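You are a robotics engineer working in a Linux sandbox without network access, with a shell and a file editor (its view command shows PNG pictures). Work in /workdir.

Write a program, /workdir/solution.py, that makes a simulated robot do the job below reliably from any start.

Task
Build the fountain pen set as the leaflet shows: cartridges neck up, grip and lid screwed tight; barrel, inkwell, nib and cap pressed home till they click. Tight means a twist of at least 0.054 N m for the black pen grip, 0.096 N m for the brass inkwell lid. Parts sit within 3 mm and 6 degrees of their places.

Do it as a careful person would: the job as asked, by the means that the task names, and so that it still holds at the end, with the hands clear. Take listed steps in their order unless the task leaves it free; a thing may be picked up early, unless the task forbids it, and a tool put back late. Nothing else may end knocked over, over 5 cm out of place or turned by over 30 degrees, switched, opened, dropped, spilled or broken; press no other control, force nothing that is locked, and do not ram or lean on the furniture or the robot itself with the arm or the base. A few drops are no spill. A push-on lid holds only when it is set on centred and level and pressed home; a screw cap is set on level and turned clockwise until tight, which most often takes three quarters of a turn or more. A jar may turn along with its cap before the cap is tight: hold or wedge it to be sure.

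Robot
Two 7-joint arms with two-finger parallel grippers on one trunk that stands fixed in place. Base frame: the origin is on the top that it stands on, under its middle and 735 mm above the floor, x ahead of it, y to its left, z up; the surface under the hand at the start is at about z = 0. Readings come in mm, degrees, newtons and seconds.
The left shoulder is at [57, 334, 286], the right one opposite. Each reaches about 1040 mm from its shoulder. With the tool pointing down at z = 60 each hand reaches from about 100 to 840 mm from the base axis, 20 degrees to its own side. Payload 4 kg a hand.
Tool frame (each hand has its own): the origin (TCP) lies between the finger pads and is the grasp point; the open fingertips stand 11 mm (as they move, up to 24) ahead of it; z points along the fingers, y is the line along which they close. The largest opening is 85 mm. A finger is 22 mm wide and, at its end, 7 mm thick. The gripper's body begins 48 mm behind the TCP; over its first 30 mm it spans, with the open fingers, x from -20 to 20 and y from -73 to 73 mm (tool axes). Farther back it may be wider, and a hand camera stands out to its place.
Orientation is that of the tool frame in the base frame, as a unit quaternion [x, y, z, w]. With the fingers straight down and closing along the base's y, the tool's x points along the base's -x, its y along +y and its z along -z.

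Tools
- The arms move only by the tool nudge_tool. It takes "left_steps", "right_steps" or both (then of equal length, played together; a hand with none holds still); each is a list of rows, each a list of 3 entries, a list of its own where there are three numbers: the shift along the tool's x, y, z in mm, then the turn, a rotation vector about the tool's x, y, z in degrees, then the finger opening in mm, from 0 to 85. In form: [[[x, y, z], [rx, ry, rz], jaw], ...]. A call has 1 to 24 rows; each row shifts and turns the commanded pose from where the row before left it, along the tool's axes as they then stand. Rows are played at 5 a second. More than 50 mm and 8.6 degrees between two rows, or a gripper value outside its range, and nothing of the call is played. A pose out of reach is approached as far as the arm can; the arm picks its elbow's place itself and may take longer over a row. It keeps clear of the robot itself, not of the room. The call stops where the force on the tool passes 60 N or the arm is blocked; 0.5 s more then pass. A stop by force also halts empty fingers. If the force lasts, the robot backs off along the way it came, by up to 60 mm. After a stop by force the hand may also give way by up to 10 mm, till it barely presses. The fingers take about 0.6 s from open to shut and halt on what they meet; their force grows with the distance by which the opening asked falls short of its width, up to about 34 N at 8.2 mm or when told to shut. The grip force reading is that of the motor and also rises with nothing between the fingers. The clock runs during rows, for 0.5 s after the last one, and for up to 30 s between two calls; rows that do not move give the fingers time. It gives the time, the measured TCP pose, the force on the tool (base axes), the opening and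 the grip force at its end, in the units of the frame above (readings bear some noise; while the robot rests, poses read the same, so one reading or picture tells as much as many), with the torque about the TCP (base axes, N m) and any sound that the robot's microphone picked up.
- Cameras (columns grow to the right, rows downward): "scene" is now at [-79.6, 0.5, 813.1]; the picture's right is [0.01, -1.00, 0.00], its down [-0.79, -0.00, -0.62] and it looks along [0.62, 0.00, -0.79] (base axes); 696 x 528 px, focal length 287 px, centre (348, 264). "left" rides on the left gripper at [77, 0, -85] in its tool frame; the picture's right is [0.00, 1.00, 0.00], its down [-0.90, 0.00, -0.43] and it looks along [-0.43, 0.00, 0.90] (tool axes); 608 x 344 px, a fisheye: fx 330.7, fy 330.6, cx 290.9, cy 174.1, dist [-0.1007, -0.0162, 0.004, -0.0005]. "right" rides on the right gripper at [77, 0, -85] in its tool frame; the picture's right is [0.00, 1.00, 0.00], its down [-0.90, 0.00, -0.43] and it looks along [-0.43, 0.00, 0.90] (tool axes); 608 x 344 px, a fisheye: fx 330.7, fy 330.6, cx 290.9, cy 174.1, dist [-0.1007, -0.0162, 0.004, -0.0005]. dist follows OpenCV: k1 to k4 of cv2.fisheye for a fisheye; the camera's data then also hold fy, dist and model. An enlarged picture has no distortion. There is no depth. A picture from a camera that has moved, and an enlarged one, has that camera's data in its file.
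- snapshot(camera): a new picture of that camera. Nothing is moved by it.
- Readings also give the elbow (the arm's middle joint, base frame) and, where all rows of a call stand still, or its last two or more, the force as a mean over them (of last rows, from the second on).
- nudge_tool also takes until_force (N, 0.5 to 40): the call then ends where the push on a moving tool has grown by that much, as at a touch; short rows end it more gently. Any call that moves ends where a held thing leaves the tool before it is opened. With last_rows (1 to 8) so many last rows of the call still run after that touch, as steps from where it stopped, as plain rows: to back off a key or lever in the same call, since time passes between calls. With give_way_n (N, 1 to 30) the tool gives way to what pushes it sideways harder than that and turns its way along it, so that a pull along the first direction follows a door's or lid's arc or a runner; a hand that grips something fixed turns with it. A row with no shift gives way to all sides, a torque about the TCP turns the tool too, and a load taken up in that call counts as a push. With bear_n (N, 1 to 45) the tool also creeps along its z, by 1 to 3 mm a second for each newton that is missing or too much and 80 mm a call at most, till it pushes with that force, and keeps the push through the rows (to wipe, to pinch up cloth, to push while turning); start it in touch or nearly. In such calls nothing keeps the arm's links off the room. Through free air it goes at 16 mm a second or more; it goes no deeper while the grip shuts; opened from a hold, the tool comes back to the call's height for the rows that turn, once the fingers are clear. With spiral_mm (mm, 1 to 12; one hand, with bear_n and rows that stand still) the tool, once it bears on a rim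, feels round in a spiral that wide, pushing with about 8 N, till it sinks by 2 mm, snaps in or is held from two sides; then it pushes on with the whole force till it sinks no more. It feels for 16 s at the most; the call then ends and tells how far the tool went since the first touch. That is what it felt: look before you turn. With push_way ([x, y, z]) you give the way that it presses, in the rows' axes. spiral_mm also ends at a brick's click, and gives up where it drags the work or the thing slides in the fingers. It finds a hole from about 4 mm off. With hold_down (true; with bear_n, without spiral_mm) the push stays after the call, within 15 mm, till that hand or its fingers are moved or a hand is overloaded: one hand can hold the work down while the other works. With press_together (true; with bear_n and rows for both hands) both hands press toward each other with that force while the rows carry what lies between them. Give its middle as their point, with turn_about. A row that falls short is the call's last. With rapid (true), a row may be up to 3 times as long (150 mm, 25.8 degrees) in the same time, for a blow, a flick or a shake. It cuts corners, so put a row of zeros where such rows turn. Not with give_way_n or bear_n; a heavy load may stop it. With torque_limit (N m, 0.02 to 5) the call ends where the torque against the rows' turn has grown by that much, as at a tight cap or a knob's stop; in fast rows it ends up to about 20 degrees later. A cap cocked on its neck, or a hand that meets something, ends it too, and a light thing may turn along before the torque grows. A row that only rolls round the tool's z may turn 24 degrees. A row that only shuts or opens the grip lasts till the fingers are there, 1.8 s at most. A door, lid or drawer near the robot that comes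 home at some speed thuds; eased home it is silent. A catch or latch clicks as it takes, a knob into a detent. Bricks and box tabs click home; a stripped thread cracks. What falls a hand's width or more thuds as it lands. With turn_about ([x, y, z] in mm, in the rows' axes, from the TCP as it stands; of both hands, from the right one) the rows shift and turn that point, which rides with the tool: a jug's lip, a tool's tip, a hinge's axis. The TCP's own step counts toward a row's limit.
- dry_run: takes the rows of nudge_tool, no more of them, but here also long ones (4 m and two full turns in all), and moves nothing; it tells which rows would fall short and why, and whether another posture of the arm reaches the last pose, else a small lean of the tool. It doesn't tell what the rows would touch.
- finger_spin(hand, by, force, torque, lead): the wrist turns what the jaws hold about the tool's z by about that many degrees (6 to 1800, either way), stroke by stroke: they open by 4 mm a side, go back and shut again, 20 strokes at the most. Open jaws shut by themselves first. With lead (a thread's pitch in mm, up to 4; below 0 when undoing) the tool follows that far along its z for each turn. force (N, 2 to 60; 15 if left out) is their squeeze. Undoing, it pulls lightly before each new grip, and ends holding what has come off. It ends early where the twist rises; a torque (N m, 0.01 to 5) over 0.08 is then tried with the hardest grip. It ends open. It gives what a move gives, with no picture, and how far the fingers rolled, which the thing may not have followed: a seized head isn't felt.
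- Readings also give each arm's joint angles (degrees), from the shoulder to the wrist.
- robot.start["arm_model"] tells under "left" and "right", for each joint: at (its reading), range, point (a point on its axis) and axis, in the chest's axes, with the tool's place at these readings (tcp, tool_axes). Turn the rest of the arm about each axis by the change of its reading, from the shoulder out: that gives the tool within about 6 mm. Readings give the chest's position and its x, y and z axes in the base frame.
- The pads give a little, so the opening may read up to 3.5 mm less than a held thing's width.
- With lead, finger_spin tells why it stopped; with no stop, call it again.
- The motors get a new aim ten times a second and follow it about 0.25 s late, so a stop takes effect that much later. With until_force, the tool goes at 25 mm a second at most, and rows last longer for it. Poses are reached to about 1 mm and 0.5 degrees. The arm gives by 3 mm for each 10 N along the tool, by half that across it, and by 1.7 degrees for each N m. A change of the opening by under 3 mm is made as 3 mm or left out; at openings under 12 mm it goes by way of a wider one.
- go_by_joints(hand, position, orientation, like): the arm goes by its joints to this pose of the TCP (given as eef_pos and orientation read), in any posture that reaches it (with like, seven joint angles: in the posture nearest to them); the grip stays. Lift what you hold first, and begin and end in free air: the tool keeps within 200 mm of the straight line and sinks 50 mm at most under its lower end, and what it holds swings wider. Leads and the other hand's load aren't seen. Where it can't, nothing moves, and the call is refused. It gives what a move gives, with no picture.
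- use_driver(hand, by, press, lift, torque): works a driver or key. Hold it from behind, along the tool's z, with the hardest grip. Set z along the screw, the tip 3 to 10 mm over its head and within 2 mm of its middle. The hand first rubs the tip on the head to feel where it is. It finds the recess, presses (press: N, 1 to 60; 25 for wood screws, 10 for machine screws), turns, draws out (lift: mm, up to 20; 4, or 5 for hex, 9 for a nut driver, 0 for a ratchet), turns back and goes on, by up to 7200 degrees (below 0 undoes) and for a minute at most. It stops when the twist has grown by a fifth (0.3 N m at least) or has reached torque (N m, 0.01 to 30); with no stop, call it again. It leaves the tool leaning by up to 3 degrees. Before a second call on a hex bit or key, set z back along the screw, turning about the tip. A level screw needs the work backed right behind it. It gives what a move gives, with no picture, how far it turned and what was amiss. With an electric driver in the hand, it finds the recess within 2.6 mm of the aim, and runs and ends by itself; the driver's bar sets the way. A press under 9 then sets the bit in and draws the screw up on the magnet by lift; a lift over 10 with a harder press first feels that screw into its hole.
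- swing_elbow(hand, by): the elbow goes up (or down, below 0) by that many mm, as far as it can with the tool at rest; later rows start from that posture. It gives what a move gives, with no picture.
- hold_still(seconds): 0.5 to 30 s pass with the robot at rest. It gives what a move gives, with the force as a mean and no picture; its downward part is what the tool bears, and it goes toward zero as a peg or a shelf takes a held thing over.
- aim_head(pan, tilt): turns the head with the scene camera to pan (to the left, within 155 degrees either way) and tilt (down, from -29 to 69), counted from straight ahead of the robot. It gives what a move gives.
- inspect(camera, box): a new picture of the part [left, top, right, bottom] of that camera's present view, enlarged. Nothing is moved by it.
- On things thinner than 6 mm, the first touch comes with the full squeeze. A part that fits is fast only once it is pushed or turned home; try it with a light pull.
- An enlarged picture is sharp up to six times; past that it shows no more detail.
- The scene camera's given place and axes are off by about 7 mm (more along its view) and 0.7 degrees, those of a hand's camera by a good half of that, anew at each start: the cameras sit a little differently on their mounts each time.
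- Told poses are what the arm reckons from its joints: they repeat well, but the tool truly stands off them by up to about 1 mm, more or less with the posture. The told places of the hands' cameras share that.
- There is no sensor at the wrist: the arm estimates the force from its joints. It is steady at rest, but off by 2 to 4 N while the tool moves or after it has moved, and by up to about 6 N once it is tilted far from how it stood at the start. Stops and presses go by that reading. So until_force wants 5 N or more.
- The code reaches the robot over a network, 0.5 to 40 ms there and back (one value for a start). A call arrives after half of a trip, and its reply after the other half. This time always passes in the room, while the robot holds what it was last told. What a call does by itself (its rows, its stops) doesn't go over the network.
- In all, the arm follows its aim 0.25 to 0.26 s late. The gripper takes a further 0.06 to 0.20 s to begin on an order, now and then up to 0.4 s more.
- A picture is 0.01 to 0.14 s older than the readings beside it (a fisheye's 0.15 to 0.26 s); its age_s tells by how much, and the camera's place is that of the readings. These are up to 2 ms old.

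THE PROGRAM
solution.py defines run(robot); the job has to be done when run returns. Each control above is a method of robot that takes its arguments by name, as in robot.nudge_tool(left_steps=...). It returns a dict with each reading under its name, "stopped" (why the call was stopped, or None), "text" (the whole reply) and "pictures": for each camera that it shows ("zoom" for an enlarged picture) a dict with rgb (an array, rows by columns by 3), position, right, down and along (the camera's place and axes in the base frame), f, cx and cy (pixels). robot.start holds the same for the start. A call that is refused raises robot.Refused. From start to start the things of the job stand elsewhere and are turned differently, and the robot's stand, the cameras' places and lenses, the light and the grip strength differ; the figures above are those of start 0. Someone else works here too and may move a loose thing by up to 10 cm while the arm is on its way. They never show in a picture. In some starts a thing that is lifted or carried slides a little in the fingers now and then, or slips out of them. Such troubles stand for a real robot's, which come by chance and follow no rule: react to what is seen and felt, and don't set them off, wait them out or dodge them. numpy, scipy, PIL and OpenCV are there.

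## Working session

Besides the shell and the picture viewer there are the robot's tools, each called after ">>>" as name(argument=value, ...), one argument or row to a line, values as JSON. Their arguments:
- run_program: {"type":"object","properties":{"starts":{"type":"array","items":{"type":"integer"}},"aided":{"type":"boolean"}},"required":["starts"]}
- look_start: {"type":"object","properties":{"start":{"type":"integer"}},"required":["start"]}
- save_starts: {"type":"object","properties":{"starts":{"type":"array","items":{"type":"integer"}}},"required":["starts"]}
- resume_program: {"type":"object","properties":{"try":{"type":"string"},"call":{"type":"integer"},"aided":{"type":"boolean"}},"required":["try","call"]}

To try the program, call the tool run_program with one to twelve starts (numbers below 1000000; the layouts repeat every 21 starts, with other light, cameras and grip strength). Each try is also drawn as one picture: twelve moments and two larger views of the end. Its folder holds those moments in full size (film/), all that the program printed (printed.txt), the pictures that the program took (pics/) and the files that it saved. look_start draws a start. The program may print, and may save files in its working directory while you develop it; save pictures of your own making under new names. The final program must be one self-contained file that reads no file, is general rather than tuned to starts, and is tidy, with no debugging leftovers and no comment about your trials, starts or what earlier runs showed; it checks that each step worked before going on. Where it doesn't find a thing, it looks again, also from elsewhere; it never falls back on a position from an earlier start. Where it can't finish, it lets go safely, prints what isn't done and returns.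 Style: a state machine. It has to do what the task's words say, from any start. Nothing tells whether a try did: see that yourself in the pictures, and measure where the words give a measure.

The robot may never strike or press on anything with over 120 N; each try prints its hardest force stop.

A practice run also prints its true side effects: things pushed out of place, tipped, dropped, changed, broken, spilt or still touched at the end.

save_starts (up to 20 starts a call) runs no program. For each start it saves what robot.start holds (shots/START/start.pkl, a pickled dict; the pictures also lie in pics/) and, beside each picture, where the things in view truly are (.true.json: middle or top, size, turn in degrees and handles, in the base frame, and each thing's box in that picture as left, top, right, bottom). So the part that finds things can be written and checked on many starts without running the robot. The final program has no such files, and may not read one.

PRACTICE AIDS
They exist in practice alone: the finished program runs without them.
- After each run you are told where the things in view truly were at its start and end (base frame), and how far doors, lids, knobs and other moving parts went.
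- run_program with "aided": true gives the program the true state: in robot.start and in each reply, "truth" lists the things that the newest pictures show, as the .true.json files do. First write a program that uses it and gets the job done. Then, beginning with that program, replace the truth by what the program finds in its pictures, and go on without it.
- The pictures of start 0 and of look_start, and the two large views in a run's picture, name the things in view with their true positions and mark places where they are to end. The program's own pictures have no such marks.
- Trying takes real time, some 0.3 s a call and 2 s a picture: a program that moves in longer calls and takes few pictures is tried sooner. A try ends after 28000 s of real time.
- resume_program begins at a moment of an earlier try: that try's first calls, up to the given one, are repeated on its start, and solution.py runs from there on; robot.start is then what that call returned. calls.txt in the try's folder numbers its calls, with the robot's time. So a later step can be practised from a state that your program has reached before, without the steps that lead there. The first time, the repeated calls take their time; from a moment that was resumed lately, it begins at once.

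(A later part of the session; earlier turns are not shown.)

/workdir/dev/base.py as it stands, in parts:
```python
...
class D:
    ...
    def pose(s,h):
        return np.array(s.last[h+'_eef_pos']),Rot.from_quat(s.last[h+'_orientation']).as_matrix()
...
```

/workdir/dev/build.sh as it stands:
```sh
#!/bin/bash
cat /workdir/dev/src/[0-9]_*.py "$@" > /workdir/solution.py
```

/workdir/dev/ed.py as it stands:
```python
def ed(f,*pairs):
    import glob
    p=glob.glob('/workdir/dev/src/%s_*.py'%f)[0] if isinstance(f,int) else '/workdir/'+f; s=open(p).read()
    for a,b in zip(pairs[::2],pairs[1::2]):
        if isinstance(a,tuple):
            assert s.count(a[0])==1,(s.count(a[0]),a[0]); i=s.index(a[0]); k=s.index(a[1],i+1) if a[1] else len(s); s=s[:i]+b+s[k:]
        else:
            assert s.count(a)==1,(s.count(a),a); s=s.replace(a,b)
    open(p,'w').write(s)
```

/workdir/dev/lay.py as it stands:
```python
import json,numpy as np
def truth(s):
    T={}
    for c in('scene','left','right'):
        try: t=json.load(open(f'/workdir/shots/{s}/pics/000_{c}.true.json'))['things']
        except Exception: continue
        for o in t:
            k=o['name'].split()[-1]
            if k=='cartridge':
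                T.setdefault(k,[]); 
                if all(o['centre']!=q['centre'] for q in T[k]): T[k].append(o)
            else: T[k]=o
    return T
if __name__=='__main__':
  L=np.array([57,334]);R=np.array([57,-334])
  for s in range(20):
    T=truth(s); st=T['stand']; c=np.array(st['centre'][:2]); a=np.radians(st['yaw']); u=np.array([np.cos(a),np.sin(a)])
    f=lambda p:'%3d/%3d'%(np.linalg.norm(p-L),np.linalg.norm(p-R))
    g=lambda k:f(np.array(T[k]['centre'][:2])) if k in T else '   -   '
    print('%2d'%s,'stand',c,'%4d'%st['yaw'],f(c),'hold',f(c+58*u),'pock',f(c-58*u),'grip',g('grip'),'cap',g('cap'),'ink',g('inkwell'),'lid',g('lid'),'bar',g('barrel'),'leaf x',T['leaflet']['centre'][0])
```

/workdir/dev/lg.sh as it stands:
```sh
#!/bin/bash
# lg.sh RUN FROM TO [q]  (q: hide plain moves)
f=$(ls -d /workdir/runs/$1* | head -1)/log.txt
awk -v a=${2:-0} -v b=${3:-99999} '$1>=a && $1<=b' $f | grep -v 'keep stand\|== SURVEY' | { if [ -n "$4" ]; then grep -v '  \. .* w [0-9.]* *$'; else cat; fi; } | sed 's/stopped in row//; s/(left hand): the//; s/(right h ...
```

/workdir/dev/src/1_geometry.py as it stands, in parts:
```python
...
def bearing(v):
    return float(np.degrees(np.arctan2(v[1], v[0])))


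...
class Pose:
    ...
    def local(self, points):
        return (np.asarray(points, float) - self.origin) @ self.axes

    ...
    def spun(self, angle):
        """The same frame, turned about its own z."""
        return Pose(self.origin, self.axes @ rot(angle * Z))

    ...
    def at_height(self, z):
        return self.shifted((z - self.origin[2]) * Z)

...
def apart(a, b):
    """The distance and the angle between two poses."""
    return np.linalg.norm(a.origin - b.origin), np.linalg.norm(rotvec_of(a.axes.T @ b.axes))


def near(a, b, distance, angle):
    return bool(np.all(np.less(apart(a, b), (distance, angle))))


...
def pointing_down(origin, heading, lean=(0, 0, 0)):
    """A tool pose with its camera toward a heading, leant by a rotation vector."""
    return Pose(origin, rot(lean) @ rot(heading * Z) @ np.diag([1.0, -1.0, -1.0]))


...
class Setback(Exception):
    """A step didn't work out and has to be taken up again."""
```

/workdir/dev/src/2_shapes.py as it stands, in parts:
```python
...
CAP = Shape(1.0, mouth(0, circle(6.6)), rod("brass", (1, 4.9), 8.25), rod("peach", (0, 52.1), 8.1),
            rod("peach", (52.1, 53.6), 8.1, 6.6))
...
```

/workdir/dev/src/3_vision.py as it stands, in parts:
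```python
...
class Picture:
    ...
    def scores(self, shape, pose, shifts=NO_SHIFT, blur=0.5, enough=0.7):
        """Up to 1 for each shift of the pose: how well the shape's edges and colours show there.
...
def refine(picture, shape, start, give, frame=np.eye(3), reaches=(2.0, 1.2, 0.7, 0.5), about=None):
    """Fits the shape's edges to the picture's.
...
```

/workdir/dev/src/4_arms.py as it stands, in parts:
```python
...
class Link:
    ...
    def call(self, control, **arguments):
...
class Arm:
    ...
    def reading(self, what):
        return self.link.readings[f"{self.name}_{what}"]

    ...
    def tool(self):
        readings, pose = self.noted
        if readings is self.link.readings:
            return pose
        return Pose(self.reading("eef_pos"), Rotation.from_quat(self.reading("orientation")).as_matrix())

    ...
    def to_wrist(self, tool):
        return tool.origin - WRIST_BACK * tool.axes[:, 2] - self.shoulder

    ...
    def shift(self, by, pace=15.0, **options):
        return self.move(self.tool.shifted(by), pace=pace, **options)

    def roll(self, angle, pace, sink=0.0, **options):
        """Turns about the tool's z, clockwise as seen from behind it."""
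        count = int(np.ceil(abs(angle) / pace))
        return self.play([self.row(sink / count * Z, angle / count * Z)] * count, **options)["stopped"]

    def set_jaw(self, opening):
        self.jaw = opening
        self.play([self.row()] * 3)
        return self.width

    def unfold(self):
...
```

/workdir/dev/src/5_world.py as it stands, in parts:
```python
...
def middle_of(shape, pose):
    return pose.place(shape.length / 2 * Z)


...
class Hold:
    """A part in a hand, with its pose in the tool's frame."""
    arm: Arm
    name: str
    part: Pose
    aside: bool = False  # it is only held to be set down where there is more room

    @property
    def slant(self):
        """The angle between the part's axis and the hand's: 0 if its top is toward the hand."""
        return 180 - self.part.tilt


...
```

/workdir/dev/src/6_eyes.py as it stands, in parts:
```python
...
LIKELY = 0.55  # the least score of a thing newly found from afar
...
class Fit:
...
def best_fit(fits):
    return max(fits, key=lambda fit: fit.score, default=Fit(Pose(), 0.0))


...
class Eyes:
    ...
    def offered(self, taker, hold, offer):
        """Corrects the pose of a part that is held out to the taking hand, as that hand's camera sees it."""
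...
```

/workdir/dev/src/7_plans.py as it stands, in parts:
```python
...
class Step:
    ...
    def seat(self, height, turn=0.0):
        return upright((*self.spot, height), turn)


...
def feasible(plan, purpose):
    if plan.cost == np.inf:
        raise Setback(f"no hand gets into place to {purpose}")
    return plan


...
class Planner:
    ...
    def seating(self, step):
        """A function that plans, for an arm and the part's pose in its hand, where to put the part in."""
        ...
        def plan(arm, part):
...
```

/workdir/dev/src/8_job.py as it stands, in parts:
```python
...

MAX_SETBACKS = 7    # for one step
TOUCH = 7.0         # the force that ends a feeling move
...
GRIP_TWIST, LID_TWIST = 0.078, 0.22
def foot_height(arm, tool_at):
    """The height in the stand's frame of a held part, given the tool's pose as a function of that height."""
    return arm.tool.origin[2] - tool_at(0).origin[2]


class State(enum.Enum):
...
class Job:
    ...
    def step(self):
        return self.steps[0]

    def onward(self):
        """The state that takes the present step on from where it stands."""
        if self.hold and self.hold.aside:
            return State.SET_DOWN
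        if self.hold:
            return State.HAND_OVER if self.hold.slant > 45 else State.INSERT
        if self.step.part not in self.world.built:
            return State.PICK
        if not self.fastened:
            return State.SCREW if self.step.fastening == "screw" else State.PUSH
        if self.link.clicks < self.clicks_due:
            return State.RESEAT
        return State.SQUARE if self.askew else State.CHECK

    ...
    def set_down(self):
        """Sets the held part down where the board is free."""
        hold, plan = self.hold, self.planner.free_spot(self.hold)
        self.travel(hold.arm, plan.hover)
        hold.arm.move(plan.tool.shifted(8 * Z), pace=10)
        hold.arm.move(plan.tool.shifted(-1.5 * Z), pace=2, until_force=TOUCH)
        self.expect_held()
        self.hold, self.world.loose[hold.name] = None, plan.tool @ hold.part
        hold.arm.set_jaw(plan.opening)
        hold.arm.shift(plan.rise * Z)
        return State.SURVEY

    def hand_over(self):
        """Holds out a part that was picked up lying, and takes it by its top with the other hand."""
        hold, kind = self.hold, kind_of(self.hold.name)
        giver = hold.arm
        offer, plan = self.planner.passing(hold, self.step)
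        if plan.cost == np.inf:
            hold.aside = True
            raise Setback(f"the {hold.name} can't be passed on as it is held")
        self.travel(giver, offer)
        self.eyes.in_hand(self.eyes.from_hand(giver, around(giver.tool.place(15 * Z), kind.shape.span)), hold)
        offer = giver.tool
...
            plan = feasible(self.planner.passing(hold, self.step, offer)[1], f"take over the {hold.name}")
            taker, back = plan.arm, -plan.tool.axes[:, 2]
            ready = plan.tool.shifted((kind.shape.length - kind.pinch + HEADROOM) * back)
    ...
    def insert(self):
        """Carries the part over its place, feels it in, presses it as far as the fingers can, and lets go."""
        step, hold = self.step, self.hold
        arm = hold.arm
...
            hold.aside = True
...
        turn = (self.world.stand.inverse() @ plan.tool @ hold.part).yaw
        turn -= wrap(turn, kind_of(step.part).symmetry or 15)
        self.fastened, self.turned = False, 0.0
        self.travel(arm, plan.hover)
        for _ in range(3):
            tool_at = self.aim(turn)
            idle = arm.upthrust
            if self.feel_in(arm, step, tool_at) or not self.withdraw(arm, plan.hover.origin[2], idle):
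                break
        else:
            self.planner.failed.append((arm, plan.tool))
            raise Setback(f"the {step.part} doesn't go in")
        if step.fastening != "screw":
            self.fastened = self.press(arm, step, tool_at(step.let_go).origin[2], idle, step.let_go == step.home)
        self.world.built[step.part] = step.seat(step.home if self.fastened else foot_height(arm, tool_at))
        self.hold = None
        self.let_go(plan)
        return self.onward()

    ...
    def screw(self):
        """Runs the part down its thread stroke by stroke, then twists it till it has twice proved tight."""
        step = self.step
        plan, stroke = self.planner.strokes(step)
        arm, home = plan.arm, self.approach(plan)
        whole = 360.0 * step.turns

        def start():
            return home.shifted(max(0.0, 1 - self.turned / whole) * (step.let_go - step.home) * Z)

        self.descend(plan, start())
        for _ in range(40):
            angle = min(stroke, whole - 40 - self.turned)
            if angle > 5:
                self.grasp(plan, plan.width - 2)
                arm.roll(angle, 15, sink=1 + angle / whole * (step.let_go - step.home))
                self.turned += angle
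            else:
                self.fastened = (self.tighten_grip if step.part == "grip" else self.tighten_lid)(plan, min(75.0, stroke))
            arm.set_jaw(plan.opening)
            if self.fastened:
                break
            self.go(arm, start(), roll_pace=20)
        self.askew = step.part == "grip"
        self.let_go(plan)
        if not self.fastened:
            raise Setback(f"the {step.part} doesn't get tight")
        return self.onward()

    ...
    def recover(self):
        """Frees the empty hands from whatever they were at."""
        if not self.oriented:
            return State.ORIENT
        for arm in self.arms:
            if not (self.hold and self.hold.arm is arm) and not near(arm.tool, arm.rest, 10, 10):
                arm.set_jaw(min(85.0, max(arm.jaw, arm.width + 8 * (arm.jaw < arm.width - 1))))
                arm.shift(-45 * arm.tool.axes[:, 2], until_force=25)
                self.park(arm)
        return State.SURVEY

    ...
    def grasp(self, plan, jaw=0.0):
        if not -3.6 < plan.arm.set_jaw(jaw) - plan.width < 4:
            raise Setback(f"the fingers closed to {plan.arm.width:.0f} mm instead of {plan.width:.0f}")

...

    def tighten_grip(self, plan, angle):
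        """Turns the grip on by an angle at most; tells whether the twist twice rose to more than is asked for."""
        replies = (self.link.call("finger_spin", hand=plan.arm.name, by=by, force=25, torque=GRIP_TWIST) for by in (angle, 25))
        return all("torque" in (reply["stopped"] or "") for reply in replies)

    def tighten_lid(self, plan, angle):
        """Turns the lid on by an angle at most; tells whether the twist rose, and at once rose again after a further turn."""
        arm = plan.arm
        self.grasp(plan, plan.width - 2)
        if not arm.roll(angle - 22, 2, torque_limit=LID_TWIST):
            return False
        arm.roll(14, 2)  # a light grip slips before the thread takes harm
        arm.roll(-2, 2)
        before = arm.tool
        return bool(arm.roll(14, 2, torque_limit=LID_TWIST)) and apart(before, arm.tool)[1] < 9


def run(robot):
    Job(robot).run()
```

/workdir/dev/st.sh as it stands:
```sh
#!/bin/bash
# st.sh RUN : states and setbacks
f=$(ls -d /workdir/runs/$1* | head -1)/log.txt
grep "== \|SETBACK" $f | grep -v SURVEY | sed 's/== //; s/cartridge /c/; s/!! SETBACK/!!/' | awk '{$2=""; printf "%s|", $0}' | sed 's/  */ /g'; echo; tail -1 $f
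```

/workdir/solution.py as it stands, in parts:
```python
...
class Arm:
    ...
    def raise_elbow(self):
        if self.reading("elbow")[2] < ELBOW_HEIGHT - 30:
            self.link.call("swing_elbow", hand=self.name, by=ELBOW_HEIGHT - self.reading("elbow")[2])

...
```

```bash
cd /workdir/dev; python - <<'E'
from ed import ed
# clip
ed(6,('''    fit = best_fit(Fit(pose.spun(turn), picture.scores(mark''','''    return refine(picture, mark'''),
'''    fit = best_fit(Fit(pose.spun(turn), picture.scores(mark, pose.spun(turn), blur=0.3)[0] - min(abs(turn) / 900, 0.1))
                   for turn in range(-180, 180, 4))
    if fit.score < LIKELY:
        away = bearing(-pose.local(picture.camera.origin))
        return pose if abs(away) < 70 else pose.spun(away)
''')
# posture
ed(4,'''ELBOW_HEIGHT = 700.0
''','')
ed(4,'''        self.rest = pointing_down((330, 540 * self.side, 300), 0)
''','''        self.rest = pointing_down((250, 740 * self.side, 300), 0)
''')
ed(4,('''    def raise_elbow(self):''','''        self.link.call("go_by_joints"'''),
'''    def unfold(self):
        """Takes the elbow-up posture at the arm's resting place, unless the arm stands so."""
        out = abs(bearing(self.to_wrist(self.rest)))
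        like = [-out, 20, 0, 83, 0, 77, out]
        if near(self.tool, self.rest, 10, 10) and np.allclose(self.reading("joint angles"), like, atol=25):
            return
''')
ed(8,'''            arm.raise_elbow()
''','''            arm.unfold()
''')
# failed
ed(7,'''        cost += 2.0 * sum(other is arm and near(pose, tool, 40, 40) for other, pose in self.failed)
''','''        cost += sum(1.0 + 2.0 * near(pose.at_height(0), tool.at_height(0), 50, 40) for other, pose in self.failed if other is arm)
''')
# hand-over loop
ed(8,'''        for look in range(4):
''','''        for look in range(5):
''','''            self.eyes.offered(taker, hold, offer)
''','''            self.eyes.offered(taker, hold, offer)
        else:
            hold.aside = True
            raise Setback(f"it is unclear how the {hold.name} is held")
''')
# insert
ed(8,'''        plan = feasible(self.planner.seating(step)(arm, hold.part), f"put in the {step.part}")
''','''        plan = self.planner.seating(step)(arm, hold.part)
        if plan.cost == np.inf or self.setbacks in (3, 5):
            hold.aside = True
            raise Setback(f"the {step.part} can't be put in as it is held")
''')
E
grep -n "def rate" -A12 src/7_plans.py; sed -n '/^def with_roll_seen/,/^class Eyes/p' src/6_eyes.py; tail -12 src/4_arms.py
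```

```text
189:    def rate(self, arm, tool, width, rise, relief, gaps=GAPS):
190-        """A plan for a pose, with the fingers as far open beside a width as there is room for."""
191-        cost = strain(arm, tool) + strain(arm, tool.shifted(rise * Z))
192-        if cost == np.inf:
193-            return Plan(arm, tool, cost)
194-        distance, angle = apart(arm.tool.at_height(0), tool.at_height(0))
195-        cost += 0.4 * min(1.0, distance / 10) + 0.3 * min(1.0, angle / 15) + screening(relief, tool, rise)
196-        cost += sum(1.0 + 2.0 * near(pose.at_height(0), tool.at_height(0), 50, 40) for other, pose in self.failed if other is arm)
197-        return cheapest(Plan(arm, tool, cost + (gaps[0] - gap) / 5 + crowding(relief, tool, width, width + 2 * gap),
198-                             width, min(85.0, width + 2 * gap), rise) for gap in gaps)
199-
200-    def seating(self, step):
201-        """A function that plans, for an arm and the part's pose in its hand, where to put the part in."""
--
222:        def rated(arm, grasps):
223-            return [self.rate(arm, tool, width, max(40.0, top + HEADROOM + fingertip(0) - tool.origin[2]), relief).costlier(cost)
224-                    for tool, width, cost in grasps]
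225-
226-        plans = []
227-        for arm in self.arms:
228-            if part.tilt < 30:
229-                plans += [plan.costlier(seating(arm, plan.tool.inverse() @ part).cost)
230-                          for plan in rated(arm, grasps_by_top(step.part, part)) if plan.cost < np.inf]
231-            else:
232-                plans += self.with_passing(rated(arm, grasps_by_foot(kind, part, relief)), step, part)
233-        if cheapest(plans).cost > DETOUR + PASSING * (part.tilt >= 30) and not self.world.racked(step.part):
234-            plans += [replace(plan.costlier(DETOUR + PASSING * (part.tilt >= 30)), aside=True) for arm in self.arms
def with_roll_seen(picture, name, pose):
    """The pose of the cap or the nib, turned about its axis to where the clip or the blade shows."""
    if name == "cap":
        picture = picture.screened([(CAP, pose)], pose.origin, 100)
    mark = CLIP if name == "cap" else NIB
    fit = best_fit(Fit(pose.spun(turn), picture.scores(mark, pose.spun(turn), blur=0.3)[0] - min(abs(turn) / 900, 0.1))
                   for turn in range(-180, 180, 4))
    if fit.score < LIKELY:
        away = bearing(-pose.local(picture.camera.origin))
        return pose if abs(away) < 70 else pose.spun(away)
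    return refine(picture, mark, fit.pose, vec(0, 0, 0, 0, 0, 5), pose.axes, reaches=(0.5, 0.4))


class Eyes:
        return self.width

    def unfold(self):
        """Takes the elbow-up posture at the arm's resting place, unless the arm stands so."""
        out = abs(bearing(self.to_wrist(self.rest)))
        like = [-out, 20, 0, 83, 0, 77, out]
        if near(self.tool, self.rest, 10, 10) and np.allclose(self.reading("joint angles"), like, atol=25):
            return
        self.link.call("go_by_joints", hand=self.name, position=self.rest.origin.tolist(),
                       orientation=Rotation.from_matrix(self.rest.axes).as_quat().tolist(), like=like)
```

```bash
cd /workdir/dev; python - <<'E'
from ed import ed
ed(5,'''    aside: bool = False  # it is only held to be set down where there is more room
''','''    aside: bool = False  # it is only held to be set down where there is more room
    setbacks: int = 0
''')
ed(7,'''        cost += sum(1.0 + 2.0 * near(pose.at_height(0), tool.at_height(0), 50, 40) for other, pose in self.failed if other is arm)
''','''        cost += sum(1 + 2 * near(pose.at_height(0), tool.at_height(0), 50, 40) for other, pose in self.failed if other is arm)
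''')
ed(8,'''        if plan.cost == np.inf or self.setbacks in (3, 5):
''','''        if plan.cost == np.inf:
''','''        if self.hold and self.hold.aside:
''','''        if self.hold and (self.hold.aside or self.hold.setbacks >= 3):
''','''            return State.ORIENT
        for arm in self.arms:
''','''            return State.ORIENT
        if self.hold:
            self.hold.setbacks += 1
        for arm in self.arms:
''','MAX_SETBACKS = 7 ','MAX_SETBACKS = 10',
'''        self.world.built[step.part] = step.seat(step.home if self.fastened else foot_height(arm, tool_at))
''','''        if self.fastened and step.part == "cap":  # the pen has play in its socket, and pressing may have leant it
            arm.shift(((self.world.stand @ step.seat(0)).origin - middle_of(CAP, arm.tool @ hold.part)) * (1, 1, 0), pace=2)
        self.world.built[step.part] = step.seat(step.home if self.fastened else foot_height(arm, tool_at))
''',
'''"""Runs the part down its thread stroke by stroke, then twists it till it has twice proved tight."""''',
'''"""Runs the part down its thread stroke by stroke, then twists it till it proves tight."""''',
'''        whole = 360.0 * step.turns
''','''        whole = 360.0 * step.turns
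        overrun, prove = (-40, self.prove_grip) if step.part == "grip" else (30, self.prove_lid)
''',
('''            angle = min(stroke, whole - 40 - self.turned)''','''            arm.set_jaw(plan.opening)
            if self.fastened:'''),
'''            angle = min(stroke, whole + overrun - self.turned)
            if angle > 5:
                self.grasp(plan, plan.width - 2)  # so light a grasp slips before the thread takes harm
                self.turned += angle
                arm.roll(angle, 15 if self.turned < whole - 30 else 4, sink=1 + angle / whole * (step.let_go - step.home))
            else:
                self.fastened = prove(plan, min(75.0, stroke))
''',
'def tighten_grip(','def prove_grip(',
('''    def tighten_lid(''','''

def run(robot)'''),
'''    def prove_lid(self, plan, angle):
        """Turns the lid on by an angle at most; tells whether the twist rose at once to more than is asked for."""
        self.grasp(plan, plan.width - 4)
        before = plan.arm.tool
        return bool(plan.arm.roll(min(angle, 36), 1.5, torque_limit=LID_TWIST)) and apart(before, plan.arm.tool)[1] < 14
''')
E
sed -n '/def screw/,/def reseat/p' src/8_job.py; tail -18 src/8_job.py; cat tplan.py; cat turns.py; grep -n "tighten\|elbow" dbg.py rp.py
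```

```text
    def screw(self):
        """Runs the part down its thread stroke by stroke, then twists it till it proves tight."""
        step = self.step
        plan, stroke = self.planner.strokes(step)
        arm, home = plan.arm, self.approach(plan)
        whole = 360.0 * step.turns
        overrun, prove = (-40, self.prove_grip) if step.part == "grip" else (30, self.prove_lid)

        def start():
            return home.shifted(max(0.0, 1 - self.turned / whole) * (step.let_go - step.home) * Z)

        self.descend(plan, start())
        for _ in range(40):
            angle = min(stroke, whole + overrun - self.turned)
            if angle > 5:
                self.grasp(plan, plan.width - 2)  # so light a grasp slips before the thread takes harm
                self.turned += angle
                arm.roll(angle, 15 if self.turned < whole - 30 else 4, sink=1 + angle / whole * (step.let_go - step.home))
            else:
                self.fastened = prove(plan, min(75.0, stroke))
            arm.set_jaw(plan.opening)
            if self.fastened:
                break
            self.go(arm, start(), roll_pace=20)
        self.askew = step.part == "grip"
        self.let_go(plan)
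        if not self.fastened:
            raise Setback(f"the {step.part} doesn't get tight")
        return self.onward()

    def reseat(self):
            arm.shift((push - 2) * GIVE * Z)
        bottomed = to_home and push > limit and height < goal + (0.7 if clicks else 3.0)
        return bool(clicks and self.link.clicks >= self.clicks_due or bottomed)

    def prove_grip(self, plan, angle):
        """Turns the grip on by an angle at most; tells whether the twist twice rose to more than is asked for."""
        replies = (self.link.call("finger_spin", hand=plan.arm.name, by=by, force=25, torque=GRIP_TWIST) for by in (angle, 25))
        return all("torque" in (reply["stopped"] or "") for reply in replies)

    def prove_lid(self, plan, angle):
        """Turns the lid on by an angle at most; tells whether the twist rose at once to more than is asked for."""
        self.grasp(plan, plan.width - 4)
        before = plan.arm.tool
        return bool(plan.arm.roll(min(angle, 36), 1.5, torque_limit=LID_TWIST)) and apart(before, plan.arm.tool)[1] < 14


def run(robot):
    Job(robot).run()
from lib import *
import time
from lay import truth
class FArm(Arm):
    @property
    def tool(s): return s.rest
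    width=30
def world_of(s):
    T=truth(s); b=T['board']; w=World(); w.lay_board(upright(b['centre'][:2]+[9],b['yaw']),upright(T['leaflet']['centre'][:2]+[0],T['leaflet']['yaw']))
    for n in('stand','inkwell','lid','cap','grip'): w.loose[n]=tpose(n,T[n])
    return w
def d(p): 
    h,l=heading_and_lean(p.tool); return '%s%.0f/%.0f(%.1f)'%(p.arm.name[0].upper(),p.arm.swing(p.tool),np.linalg.norm(l),p.cost)
def plan_all(w):
    A=[FArm(None,'left'),FArm(None,'right')]; P=Planner(w,A); out=[]
    for st in STEPS:
        try:
            p=P.pick(st); part=w.loose.pop(st.part); h=Hold(p.arm,st.part,p.tool.inverse()@part); o=st.part[:3]+' '+d(p)+('g%.0f'%((p.opening-p.width)/2))
            if p.aside: q=P.free_spot(h); w.loose[st.part]=q.tool@h.part; p=P.pick(st); part=w.loose.pop(st.part); h=Hold(p.arm,st.part,p.tool.inverse()@part); o+=' ASIDE '+d(p)+'!'*p.aside
            if h.slant>45:
                off,q=P.passing(h,st); feasible(q,"pass"); o+='>z%.0f '%off.origin[2]+d(q); h=Hold(q.arm,st.part,q.tool.inverse()@off@h.part)
            q=feasible(P.seating(st)(h.arm,h.part),'seat'); o+='>'+d(q); w.built[st.part]=st.seat(st.let_go)
            if st.turns: q,half=P.strokes(st); o+=' s%.0f'%half+d(q)
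            elif st.part!='nib': feasible(cheapest(P.at_part(st.part,kind_of(st.part).shape.length,0.,gap=0)),'push')
            if st.part=='grip': feasible(cheapest(P.at_part('barrel',57.,15.,kind_of('barrel').headings,(0,))),'square')
        except Setback as e: o='**%s**'%e; w.loose.pop(st.part,None)
        w.built[st.part]=st.seat(st.home); out.append(o)
    return out
if __name__=='__main__':
  for s in map(int,sys.argv[1:]) if len(sys.argv)>1 else range(20):
    t0=time.time()
    try: w=world_of(s)
    except KeyError as e: print(s,'no',e); continue
    print(s,' | '.join(plan_all(w)),'%.0fs'%(time.time()-t0),flush=True)
import sys; sys.path.insert(0,'/workdir/dev')
from rp import *
for r in sorted(sum((glob.glob('/workdir/runs/%s*'%a) for a in sys.argv[1:]),[])):
    if not os.path.exists(r+'/rec.pkl'): continue
    R=records(r)
    for part,host in (('grip','barrel'),('lid','inkwell')):
        ms=[x for x in R if x[0]=='mark' and x[2]=='Job.screw' and x[4]['steps'][0]==part]
        if not ms: continue
        n=ms[0][1]; end=[x[1] for x in R if x[0]=='mark' and x[2]=='Job.check' and x[1]>n]; end=end[0] if end else 9999
        tot=0; last=None; row=[]
        for x in R:
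            if x[0]=='call' and n-3<=x[1]<=end and x[4].get('truth'):
                T={o['name'].split()[-1]:o for o in x[4]['truth']}
                if part not in T or host not in T: continue
                rel=T[part]['yaw']-T[host]['yaw']
                if last is not None: tot+=(last-rel+30)%360-30
                last=rel
                if x[2]=='finger_spin' or x[3].get('torque_limit'): row.append('%s->%d(h%d)'%(x[3].get('by',''),tot,wrap(T[host]['yaw']-T['stand']['yaw'],60 if part=='grip' else 90)))
        print(os.path.basename(r),part,'total',tot,*row)
```

```bash
cd /workdir/dev; ./build.sh dbg.py; (python tplan.py 0 1 2 3 4 5 6 7 8 9 > /tmp/p1.txt &  python tplan.py 10 11 12 13 14 15 16 17 18 19 > /tmp/p2.txt; wait); cat /tmp/p1.txt /tmp/p2.txt | grep -c '\*\*'; cat /tmp/p1.txt /tmp/p2.txt | grep -o '^[0-9]* \|ASIDE\|([0-9][0-9]\.[0-9])\|([6-9]\.[0-9])' | tr '\n' ' '
```

```text
0
0  (8.5) (8.9) (6.2) (16.0) 1  (8.7) (6.6) (16.6) 2  (8.4) (8.2) (6.3) (15.9) 3  (8.4) (18.0) 4  (6.7) (8.5) (11.6) ASIDE (22.4) 5  (11.9) ASIDE (8.6) (19.1) 6  (8.6) (17.3) 7  (12.6) ASIDE (8.6) (7.8) (16.1) 8  (8.6) (8.6) (16.2) 9  (13.6) ASIDE (8.5) (16.3) 10  (8.5) (7.5) (15.7) 11  (8.5) (6.0) (16.6) 12  (8.4) (11.1) ASIDE (6.8) (6.0) (15.9) 13  (8.6) (8.2) (7.0) (15.7) 14  (8.6) (7.1) (16.5) 15  (8.5) (6.5) (15.7) 16  (8.7) (16.0) 17  (8.4) (16.0) 18  (12.1) ASIDE (8.5) (15.6) 19  (21.5) ASIDE (8.4) (6.9) (16.3) 
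```

>>> run_program(
  starts=[6,10,8,11],
  aided=true,
)

```text
start 6: the program ran to its end; ended at 750 s after 464 calls; force stops 0; side effects: none; picture: runs/038_start6/film.png
truly, at the start (base frame, mm): green marble stand middle [240.0, 88.0, 33.0], turned 69.0 degrees; ink cartridge middle [235.0, -107.0, 46.0], turned -90.0 degrees; ink cartridge middle [235.0, -152.0, 46.0], turned -90.0 degrees; ink cartridge middle [235.0, -197.0, 46.0], turned -90.0 degrees; six-sided pen barrel middle [375.0, 120.0, 44.0], turned -90.0 degrees; black pen grip middle [305.0, 225.0, 16.0], turned -36.0 degrees; gold pen nib middle [375.0, 230.0, 30.0], turned -90.0 degrees; peach pen cap middle [438.0, 296.0, 17.0], turned 55.0 degrees; blue inkwell middle [399.0, 52.0, 29.0], turned 116.0 degrees; brass inkwell lid middle [415.0, -185.0, 16.0], turned -63.0 degrees; pen set leaflet middle [572.0, 50.0, 133.0], turned -90.0 degrees; cream craft board middle [305.0, 50.0, 12.0], turned -90.0 degrees
truly, at the end (base frame, mm): green marble stand middle [240.0, 88.0, 33.0], turned 69.0 degrees; ink cartridge middle [240.0, 87.0, 77.0], turned -97.0 degrees; ink cartridge middle [235.0, -152.0, 46.0], turned -90.0 degrees; ink cartridge middle [235.0, -197.0, 46.0], turned -90.0 degrees; six-sided pen barrel middle [240.0, 87.0, 66.0], turned -171.0 degrees; black pen grip middle [240.0, 87.0, 112.0], turned -135.0 degrees; gold pen nib middle [375.0, 230.0, 30.0], turned -88.0 degrees; peach pen cap middle [438.0, 296.0, 17.0], turned 55.0 degrees; blue inkwell middle [399.0, 52.0, 29.0], turned 116.0 degrees; brass inkwell lid middle [415.0, -185.0, 16.0], turned -63.0 degrees; orange t-shirt middle [211.0, 637.0, 38.0], its own corners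 (two of the hem, then the upper outer ends) [[137.0, 637.0, 1.0], [210.0, 651.0, 1.0], [264.0, 544.0, 1.0], [161.0, 722.0, 1.0]], the middle of its top edge [290.0, 628.0, 7.0], 19% lying open
The barrel is in place.
The cartridge 1 is in place.
The grip is in place.
PICK: the nib slipped out of the fingers
SWEEP: the nib is nowhere in sight
RESEAT: the nib isn't on the stand
SWEEP: the nib is nowhere in sight
RESEAT: the nib isn't on the stand
SWEEP: the nib is nowhere in sight
RESEAT: the nib isn't on the stand
SWEEP: the nib is nowhere in sight
RESEAT: the nib isn't on the stand
SWEEP: the nib is nowhere in sight
RESEAT: the nib isn't on the stand
Not done: nib, cap, inkwell, lid, cartridge 2, cartridge 3

start 10: the program ran to its end; ended at 831 s after 454 calls; force stops 0; side effects: none; picture: runs/038_start10/film.png
truly, at the start (base frame, mm): green marble stand middle [323.0, 279.0, 33.0], turned 167.0 degrees; ink cartridge middle [235.0, -207.0, 46.0], turned -90.0 degrees; ink cartridge middle [235.0, -252.0, 46.0], turned -90.0 degrees; ink cartridge middle [235.0, -297.0, 46.0], turned -90.0 degrees; six-sided pen barrel middle [375.0, 20.0, 44.0], turned -90.0 degrees; black pen grip middle [443.0, -122.0, 16.0], turned -78.0 degrees; gold pen nib middle [375.0, 130.0, 30.0], turned -90.0 degrees; peach pen cap middle [360.0, 173.0, 17.0], turned -52.0 degrees; blue inkwell middle [395.0, -234.0, 29.0], turned 98.0 degrees; brass inkwell lid middle [236.0, -354.0, 16.0], turned 165.0 degrees; pen set leaflet middle [575.0, -45.0, 133.0], turned -88.0 degrees; cream craft board middle [305.0, -50.0, 12.0], turned -90.0 degrees; orange t-shirt middle [211.0, 537.0, 38.0], its own corners (two of the hem, then the upper outer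 ends) [[138.0, 537.0, 1.0], [210.0, 551.0, 1.0], [264.0, 444.0, 1.0], [162.0, 622.0, 1.0]], the middle of its top edge [290.0, 528.0, 7.0], 19% lying open
truly, at the end (base frame, mm): green marble stand middle [324.0, 278.0, 33.0], turned 167.0 degrees; ink cartridge middle [324.0, 278.0, 77.0], turned -88.0 degrees; ink cartridge middle [263.0, 273.0, 68.0], turned -104.0 degrees; ink cartridge middle [271.0, 307.0, 68.0], turned -14.0 degrees; six-sided pen barrel middle [324.0, 278.0, 66.0], turned -72.0 degrees; black pen grip middle [324.0, 278.0, 112.0], turned -118.0 degrees; gold pen nib middle [324.0, 278.0, 136.0], turned 170.0 degrees; peach pen cap middle [323.0, 278.0, 133.0], turned 164.0 degrees; blue inkwell middle [380.0, 265.0, 42.0], turned 77.0 degrees; brass inkwell lid middle [380.0, 265.0, 61.0], turned -13.0 degrees; orange t-shirt middle [211.0, 537.0, 38.0], its own corners (two of the hem, then the upper outer ends) [[138.0, 537.0, 1.0], [210.0, 551.0, 1.0], [264.0, 444.0, 1.0], [162.0, 622.0, 1.0]], the middle of its top edge [290.0, 528.0, 7.0], 19% lying open
The barrel is in place.
The cartridge 1 is in place.
The grip is in place.
The nib is in place.
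INSERT: the cap slipped out of the fingers
The cap is in place.
The inkwell is in place.
The lid is in place.
The cartridge 2 is in place.
INSERT: the cartridge 3 slipped out of the fingers
The cartridge 3 is in place.
The pen set is built.

start 8: the program ran to its end; ended at 695 s after 403 calls; force stops 0; side effects: none; picture: runs/038_start8/film.png
truly, at the start (base frame, mm): green marble stand middle [288.0, 180.0, 33.0], turned -89.0 degrees; ink cartridge middle [253.0, -196.0, 46.0], turned -94.0 degrees; ink cartridge middle [250.0, -241.0, 46.0], turned -94.0 degrees; ink cartridge middle [246.0, -286.0, 46.0], turned -94.0 degrees; six-sided pen barrel middle [408.0, 21.0, 44.0], turned -94.0 degrees; black pen grip middle [320.0, -196.0, 16.0], turned 7.0 degrees; gold pen nib middle [416.0, 130.0, 30.0], turned -94.0 degrees; peach pen cap middle [406.0, 211.0, 17.0], turned 134.0 degrees; blue inkwell middle [458.0, -80.0, 29.0], turned 28.0 degrees; brass inkwell lid middle [354.0, -359.0, 16.0], turned -44.0 degrees; pen set leaflet middle [630.0, -72.0, 133.0], turned -89.0 degrees; cream craft board middle [334.0, -44.0, 12.0], turned -94.0 degrees
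truly, at the end (base frame, mm): green marble stand middle [287.0, 179.0, 33.0], turned -89.0 degrees; ink cartridge middle [287.0, 179.0, 77.0], turned -90.0 degrees; ink cartridge middle [306.0, 121.0, 68.0], turned -134.0 degrees; ink cartridge middle [271.0, 121.0, 68.0], turned -149.0 degrees; six-sided pen barrel middle [287.0, 179.0, 66.0], turned -89.0 degrees; black pen grip middle [287.0, 179.0, 112.0], turned -112.0 degrees; peach pen cap middle [287.0, 178.0, 133.0], turned -90.0 degrees; blue inkwell middle [286.0, 237.0, 42.0], turned 90.0 degrees; brass inkwell lid middle [286.0, 237.0, 61.0], turned 16.0 degrees; orange t-shirt middle [261.0, 537.0, 38.0], its own corners (two of the hem, then the upper outer ends) [[188.0, 537.0, 1.0], [260.0, 551.0, 1.0], [314.0, 444.0, 1.0], [212.0, 622.0, 1.0]], the middle of its top edge [340.0, 528.0, 7.0], 19% lying open
The barrel is in place.
The cartridge 1 is in place.
The grip is in place.
The nib is in place.
The cap is in place.
The inkwell is in place.
The lid is in place.
The cartridge 2 is in place.
The cartridge 3 is in place.
The pen set is built.

start 11: the program ran to its end; ended at 975 s after 583 calls; force stops 0; side effects: none; picture: runs/038_start11/film.png
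truly, at the start (base frame, mm): green marble stand middle [310.0, 187.0, 33.0], turned -165.0 degrees; ink cartridge middle [285.0, -257.0, 46.0], turned -90.0 degrees; ink cartridge middle [285.0, -302.0, 46.0], turned -90.0 degrees; ink cartridge middle [285.0, -347.0, 46.0], turned -90.0 degrees; six-sided pen barrel middle [425.0, -30.0, 44.0], turned -90.0 degrees; black pen grip middle [338.0, -215.0, 16.0], turned -132.0 degrees; gold pen nib middle [425.0, 80.0, 30.0], turned -90.0 degrees; peach pen cap middle [496.0, 151.0, 17.0], turned -160.0 degrees; blue inkwell middle [415.0, -169.0, 29.0], turned 128.0 degrees; brass inkwell lid middle [487.0, -326.0, 16.0], turned -28.0 degrees; pen set leaflet middle [622.0, -100.0, 133.0], turned -90.0 degrees; cream craft board middle [355.0, -100.0, 12.0], turned -90.0 degrees
truly, at the end (base frame, mm): green marble stand middle [311.0, 188.0, 33.0], turned -166.0 degrees; ink cartridge middle [311.0, 188.0, 77.0], turned -91.0 degrees; ink cartridge middle [285.0, -302.0, 46.0], turned -90.0 degrees; ink cartridge middle [285.0, -347.0, 46.0], turned -90.0 degrees; six-sided pen barrel middle [311.0, 188.0, 66.0], turned -46.0 degrees; black pen grip middle [312.0, 188.0, 111.0], turned 156.0 degrees; gold pen nib middle [312.0, 188.0, 136.0], turned -165.0 degrees; peach pen cap middle [311.0, 187.0, 133.0], turned -165.0 degrees; blue inkwell middle [367.0, 202.0, 42.0], turned 104.0 degrees; brass inkwell lid middle [355.0, 200.0, 65.0], turned -11.0 degrees; orange t-shirt middle [261.0, 487.0, 38.0], its own corners (two of the hem, then the upper outer ends) [[187.0, 487.0, 1.0], [260.0, 501.0, 1.0], [314.0, 394.0, 1.0], [211.0, 572.0, 1.0]], the middle of its top edge [340.0, 478.0, 7.0], 19% lying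 open
The barrel is in place.
The cartridge 1 is in place.
The grip is in place.
The nib is in place.
The cap is in place.
The inkwell is in place.
SCREW: the lid isn't on the stand
PICK: the fingers closed to 0 mm instead of 32
PICK: the left hand met something on its way down
PICK: the lid is no longer where it was
SWEEP: the lid is nowhere in sight
SCREW: the lid isn't on the stand
SWEEP: the lid is nowhere in sight
SCREW: the lid isn't on the stand
SWEEP: the lid is nowhere in sight
SCREW: the lid isn't on the stand
SWEEP: the lid is nowhere in sight
Not done: lid, cartridge 2, cartridge 3
```

```bash
cd /workdir/dev
./st.sh 038_start6; ./st.sh 038_start11
```

```text
0 ORIENT barrel|19 PICK barrel|26 INSERT barrel|41 CHECK barrel|47 PICK c1|55 INSERT c1|72 PUSH c1|93 CHECK c1|100 PICK grip|108 HAND_OVER grip|121 INSERT grip|128 SCREW grip|165 SQUARE grip|170 CHECK grip|178 PICK nib|186 !! the nib slipped out of the fingers|186 RECOVER nib|195 SWEEP nib|232 !! the nib is nowhere in sight|232 RECOVER nib|237 RESEAT nib|240 !! the nib isn't on the stand|240 RECOVER nib|248 SWEEP nib|286 !! the nib is nowhere in sight|286 RECOVER nib|293 RESEAT nib|296 !! the nib isn't on the stand|296 RECOVER nib|305 SWEEP nib|343 !! the nib is nowhere in sight|343 RECOVER nib|349 RESEAT nib|352 !! the nib isn't on the stand|352 RECOVER nib|361 SWEEP nib|399 !! the nib is nowhere in sight|399 RECOVER nib|406 RESEAT nib|409 !! the nib isn't on the stand|409 RECOVER nib|417 SWEEP nib|455 !! the nib is nowhere in sight|455 RECOVER nib|460 RESEAT nib|463 !! the nib isn't on the stand|463 FINISH nib|
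 464   750 END cpu 118
0 ORIENT barrel|25 PICK barrel|32 INSERT barrel|48 CHECK barrel|55 PICK c1|63 INSERT c1|72 PUSH c1|85 CHECK c1|92 PICK grip|101 HAND_OVER grip|113 INSERT grip|120 SCREW grip|157 SQUARE grip|162 CHECK grip|170 PICK nib|178 INSERT nib|188 CHECK nib|194 PICK cap|208 HAND_OVER cap|220 INSERT cap|237 CHECK cap|246 PICK inkwell|253 INSERT inkwell|266 CHECK inkwell|274 PICK lid|281 INSERT lid|288 SCREW lid|291 !! the lid isn't on the stand|291 RECOVER lid|302 SWEEP lid|311 PICK lid|323 !! the fingers closed to 0 mm instead of 32|323 RECOVER lid|333 SWEEP lid|342 PICK lid|349 !! the left hand met something on its way down|349 RECOVER lid|355 PICK lid|359 !! the lid is no longer where it was|359 RECOVER lid|368 SWEEP lid|406 !! the lid is nowhere in sight|406 RECOVER lid|411 SCREW lid|415 !! the lid isn't on the stand|415 RECOVER lid|423 SWEEP lid|463 !! the lid is nowhere in sight|463 RECOVER lid|470 SCREW lid|475 !! the lid isn't on the stand|475 RECOVER lid|485 SWEEP lid|524 !! the lid is nowhere in sight|524 RECOVER lid|529 SCREW lid|534 !! the lid isn't on the stand|534 RECOVER lid|543 SWEEP lid|581 !! the lid is nowhere in sight|581 FINISH lid|
 583   975 END cpu 158
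```

```bash
cd /workdir/dev; ./lg.sh 038_start6 178 215 | grep -v "keep \(inkwell\|lid\|cap\)" | head -50; echo; ./lg.sh 038_start11 274 360 | grep -v "keep \(cart\)" | head -90
```

```text
 178 320 == PICK nib
 178 320 plan pick right at [372.7 231.2 49.2] swing -61 lean 0 cost 1.7 open 24
 179 327 r 24 [352.5 63.8 124.8] F [-0.9 -1. -0.7] w 24.0 
 180 328 r 5 [374. 230.7 88.8] F [-1.4 -1. -1.6] w 24.0 
 182 330 keep nib 0.57 [374.4 230.3 13. ] err [-0.6 0.3 0. ] tilt 0/0 yaw -89.7/-90.0
 182 330 plan pick right at [374.4 230.3 49.2] swing -60 lean 0 cost 1.3 open 24
 183 333 r 8 {'uf': 12.0} [374.7 231.4 49.4] F [ 0.5 -0.9 -0.7] w 24.0 
 184 334 r 3 [374.7 231.1 49.3] F [ 0.8 -2.1 -0.8] w 8.3 
 185 336 r 4 {'uf': 25} [375.1 231.5 69.4] F [ 0.4 -1.4 -1.6] w 8.3 
 186 337 r 2 [374.8 229.7 89.7] F [-0.1 -0.7 -0.6] w 0.0 2 held thing left the tool; the comma 
 186 337 !! SETBACK the nib slipped out of the fingers
 186 337 == RECOVER nib
 187 338 r 3 [374.9 229.7 89.7] F [-0.2 -0.8 -0.5] w 0.0 
 188 341 r 4 {'uf': 25} [374.8 229.4 133.4] F [ 0.7 0.1 -1.2] w 0.0 
 189 347 r 24 [ 272.9 -572.1 271.3] F [ 1. -0.4 -0.8] w 0.0 
 190 349 r 5 [ 250.4 -739.6 299.4] F [ 1. 0.9 -0.5] w 0.0 
 195 349 keep nib 0.32 [367.2 228.6 23. ] err [-7.8 -1.4 10. ] tilt 0/0 yaw 0.0/-88.0
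 195 349 == SWEEP nib
 196 355 l 12 [372.4 351.8 281.1] F [ 0.2 -0.7 -0.5] w 85.1 
 204 359 keep nib 0.39 [374.1 232.8 23. ] err [-0.9 2.8 10. ] tilt 0/0 yaw 0.0/-88.0
 204 359 scan cpu 4
 205 366 l 9 [371.6 49.6 279.9] F [-0.4 1.1 -0.8] w 85.1 
 213 370 keep nib 0.43 [496.2 -81.1 33.6] err [ 121.2 -311.1 -13.4] tilt 180/0 yaw -90.0/-88.0
 213 370 scan cpu 4
 214 379 l 21 [250. 738.7 301.5] F [ 0.6 -0.3 -0.2] w 85.1 
 215 383 r 15 [ 375.6 -251.4 280.5] F [ 1. -0.8 -0.8] w 85.1 

 274 498 == PICK lid
 274 498 plan pick right at [ 489.2 -326.6 36. ] swing -16 lean 0 cost 1.2 open 48
 275 503 r 16 [ 489.1 -326.5 75.6] F [ 0.4 -1.7 0.6] w 48.5 
 277 504 keep lid 0.82 [ 488.2 -325.4 9.1] err [ 1.2 0.6 -0.4] tilt 0/0 yaw 0.0/-28.0
 277 504 plan pick right at [ 488.2 -325.4 36. ] swing -16 lean 0 cost 0.7 open 48
 278 507 r 9 {'uf': 12.0} [ 487.1 -324.8 35.6] F [ 1.2 -0.1 1.6] w 48.5 
 279 508 r 3 [ 487. -324.7 35.4] F [1.3 0. 1.9] w 32.5 
 280 510 r 4 {'uf': 25} [ 486.8 -324.7 55.6] F [ 0.5 -1.1 -0.8] w 32.5 
 281 511 r 2 [ 488. -325.4 75.9] F [ 0.3 -0.1 0. ] w 32.5 
 281 511 == INSERT lid
 282 515 r 17 [367. 201.3 104.2] F [-0.3 0.2 0.2] w 32.5 
 284 516 in_hand lid 0.65 moved [-0.1 -0.1 -0.1] [0.1 0.1 0. ] err [-0.1 -0.3 -0.2] tilt 0/1 yaw -0.1/-28.0 
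 284 516 host off stand [0.3 0. 0. ] [-0.1 -0. -0.2]
 285 518 r 2 [366. 202. 92.3] F [ 0.1 -0.2 -0.8] w 32.5 
 286 519 r 5 {'uf': 7.0} [367.9 202.2 86.5] F [-0.2 -2.8 5.5] w 32.5 
 286 519 feel_in True foot 50.7
 287 521 r 3 [367.7 202.2 86.4] F [ 0. 0. -0.3] w 40.5 
 288 522 r 2 [368. 202. 110.8] F [ 0. -0.8 0.1] w 40.5 
 288 522 == SCREW lid
 288 522 plan strokes 90.0 right at [367.5 202. 80.9] swing -0 lean 0 cost 15.5 open 42
 289 524 r 10 [368.1 201.8 111.2] F [ 0.1 -0.9 0.6] w 40.5 
 291 525 host off stand [0. 0.1 0. ] [ 0.4 -0.3 0.1]
 291 525 seated lid 0.48 None
 291 525 !! SETBACK the lid isn't on the stand
 291 525 == RECOVER lid
 292 528 r 3 [368.3 201.9 111.3] F [ 0.1 -0.8 0.6] w 40.5 
 293 530 r 3 {'uf': 25} [367.5 202. 156.8] F [ 0.5 -0.8 -0.4] w 40.5 
 294 535 r 24 [ 268.6 -606.1 281.2] F [-0.3 0.6 -0.2] w 40.5 
 295 537 r 4 [ 253.5 -739.5 302.6] F [ 0.2 1.1 -0.3] w 40.5 
 296 539 r 1 [ 249.9 -740.3 300. ] F [ 0.4 -0.1 0.7] w 40.5 
 297 541 . go_by r 0 [ 250.7 -739.9 300.2] F [-0.3 -0.1 0.1] w 40.5 
 302 541 keep lid 0.30 [311.6 400.1 15.9] err [-54.3 193.9 -50.1] tilt 90/20 yaw -127.0/-6.0
 302 541 survey cpu 3
 302 541 == SWEEP lid
 303 549 l 17 [424.6 199.9 279.9] F [-0.6 0. -0.8] w 85.1 
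 311 553 keep lid 0.58 [360.8 200.9 76.1] err [ 5.3 -0.4 10.1] tilt 90/20 yaw -2.3/-6.0
 311 553 scan cpu 5
 311 553 == PICK lid
 311 553 plan pick right at [354.8 201.1 91.6] swing -63 lean 0 cost 6.6 open 48
 312 567 l 17 [253.1 739.7 300.2] F [ 1.5 2.1 -1.8] w 85.1 
 313 568 l 1 [249.9 740.6 298.5] F [ 1.4 1.3 -1.7] w 85.1 
 314 573 r 24 [342.6 66.1 152.7] F [-0.4 -0.6 -0.3] w 48.5 
 315 574 r 4 [358. 200.5 128.1] F [ 0. -1.3 1.2] w 48.5 
 316 575 r 1 [354.9 200.9 133.5] F [0.7 0.7 0.7] w 48.5 
 318 576 keep lid 0.54 [373.6 201.7 78.1] err [ 5.1 0.8 12.1] tilt 90/20 yaw 179.4/-6.0
 318 576 plan pick right at [379.6 201.7 93.5] swing -60 lean 0 cost 6.4 open 48
 319 579 r 1 [378.6 202. 134.6] F [-0.3 -0.2 0.2] w 48.5 
 321 580 keep lid 0.58 [376.9 202.5 78.1] err [ 8.4 1. 12.1] tilt 90/20 yaw -175.9/-6.0
 321 580 plan pick right at [382.8 202.9 93.5] swing -55 lean 0 cost 8.4 open 48
 322 587 r 10 {'uf': 12.0} [382. 203.1 93.9] F [ 1.4 -0.2 0.3] w 48.5 
 323 589 r 3 [382.1 203. 94.1] F [ 0.7 0.4 -0.6] w 0.0 
 323 589 !! SETBACK the fingers closed to 0 mm instead of 32
 323 589 == RECOVER lid
 324 590 r 3 [382.1 203. 94.1] F [ 0.6 0.3 -0.5] w 0.0 
 325 592 r 3 {'uf': 25} [381.9 203.2 139.1] F [-1.5 -0.9 -0.1] w 0.0 
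 326 598 r 24 [ 263.6 -605.1 275.4] F [-0.3 0.7 -0.2] w 0.0 
 327 600 r 4 [ 244.9 -738. 299.3] F [-0.8 0.2 -0.1] w 0.0 
 328 601 r 1 [ 248.9 -740.9 300.1] F [-0.2 -0.3 0. ] w 0.0 
 333 601 keep lid 0.30 [312. 400. 15.9] err [-47.1 193.9 -49.1] tilt 90/22 yaw -128.4/-11.0
 333 601 == SWEEP lid
 334 609 l 17 [424.5 201.1 278.7] F [ 1.2 1.1 -1.8] w 85.1 
 342 613 keep lid 0.55 [366.3 188.2 75.1] err [10. -6.5 10.1] tilt 90/22 yaw 102.3/-11.0
 342 613 scan cpu 5
 342 613 == PICK lid
 342 613 plan pick left at [365. 194.5 91.2] swing 37 lean 0 cost 11.3 open 29 ASIDE
 343 624 l 5 [364.9 195.3 131.2] F [ 1.2 0. -0.8] w 28.9 
 345 625 keep lid 0.55 [356.7 200.2 76.8] err [ 2.1 -7.2 11.5] tilt 93/22 yaw -86.2/-11.0
 345 625 plan pick left at [357.1 193.8 92.6] swing 29 lean 0 cost 11.1 open 29 ASIDE
 346 630 l 2 [357.7 194.4 132.7] F [ 1.2 1.2 -1.1] w 28.9 
 348 631 keep lid 0.55 [358.8 198.6 77.1] err [ 4.5 -8.9 11.5] tilt 96/22 yaw -83.8/-11.0
 348 631 plan pick left at [359.5 192.1 92.6] swing 31 lean 0 cost 10.8 open 29 ASIDE
 349 637 l 9 {'uf': 12.0} [360.7 193.2 98. ] F [0.8 1.7 1.6] w 28.9 9 TOUCH 
 349 637 !! SETBACK the left hand met something on its way down
 349 637 == RECOVER lid
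 350 639 l 3 [359.5 192.8 98.1] F [1. 2.8 1.6] w 28.9 
 351 641 l 4 {'uf': 25} [359.3 192.3 142.6] F [-0.1 1.5 -1.1] w 28.9 
 352 646 l 17 [250.2 738.6 302. ] F [ 1.9 1.7 -0.2] w 28.9 
 355 646 keep lid 0.59 [354.2 200.6 69.4] err [-1.1 -5.9 4.9] tilt 86/23 yaw -92.8/-11.0
 355 646 == PICK lid
 355 646 plan pick right at [353.9 194.1 87.5] swing -64 lean 0 cost 12.2 open 29 ASIDE
 356 656 r 24 [339.9 60.1 152.8] F [ 0.4 -0.4 -0.7] w 28.9 
 357 658 r 4 [354.4 193.6 128. ] F [-0.7 -0.1 -0.4] w 28.9 
 359 659 keep lid 0.50 [358.5 209.8 78. ] err [ 3.1 3.3 12.9] tilt 91/23 yaw -94.3/-11.0
 359 659 !! SETBACK the lid is no longer where it was
 359 659 == RECOVER lid
 360 661 r 3 [354.9 194.1 128.7] F [-0.4 0.3 -0.8] w 28.9 
```

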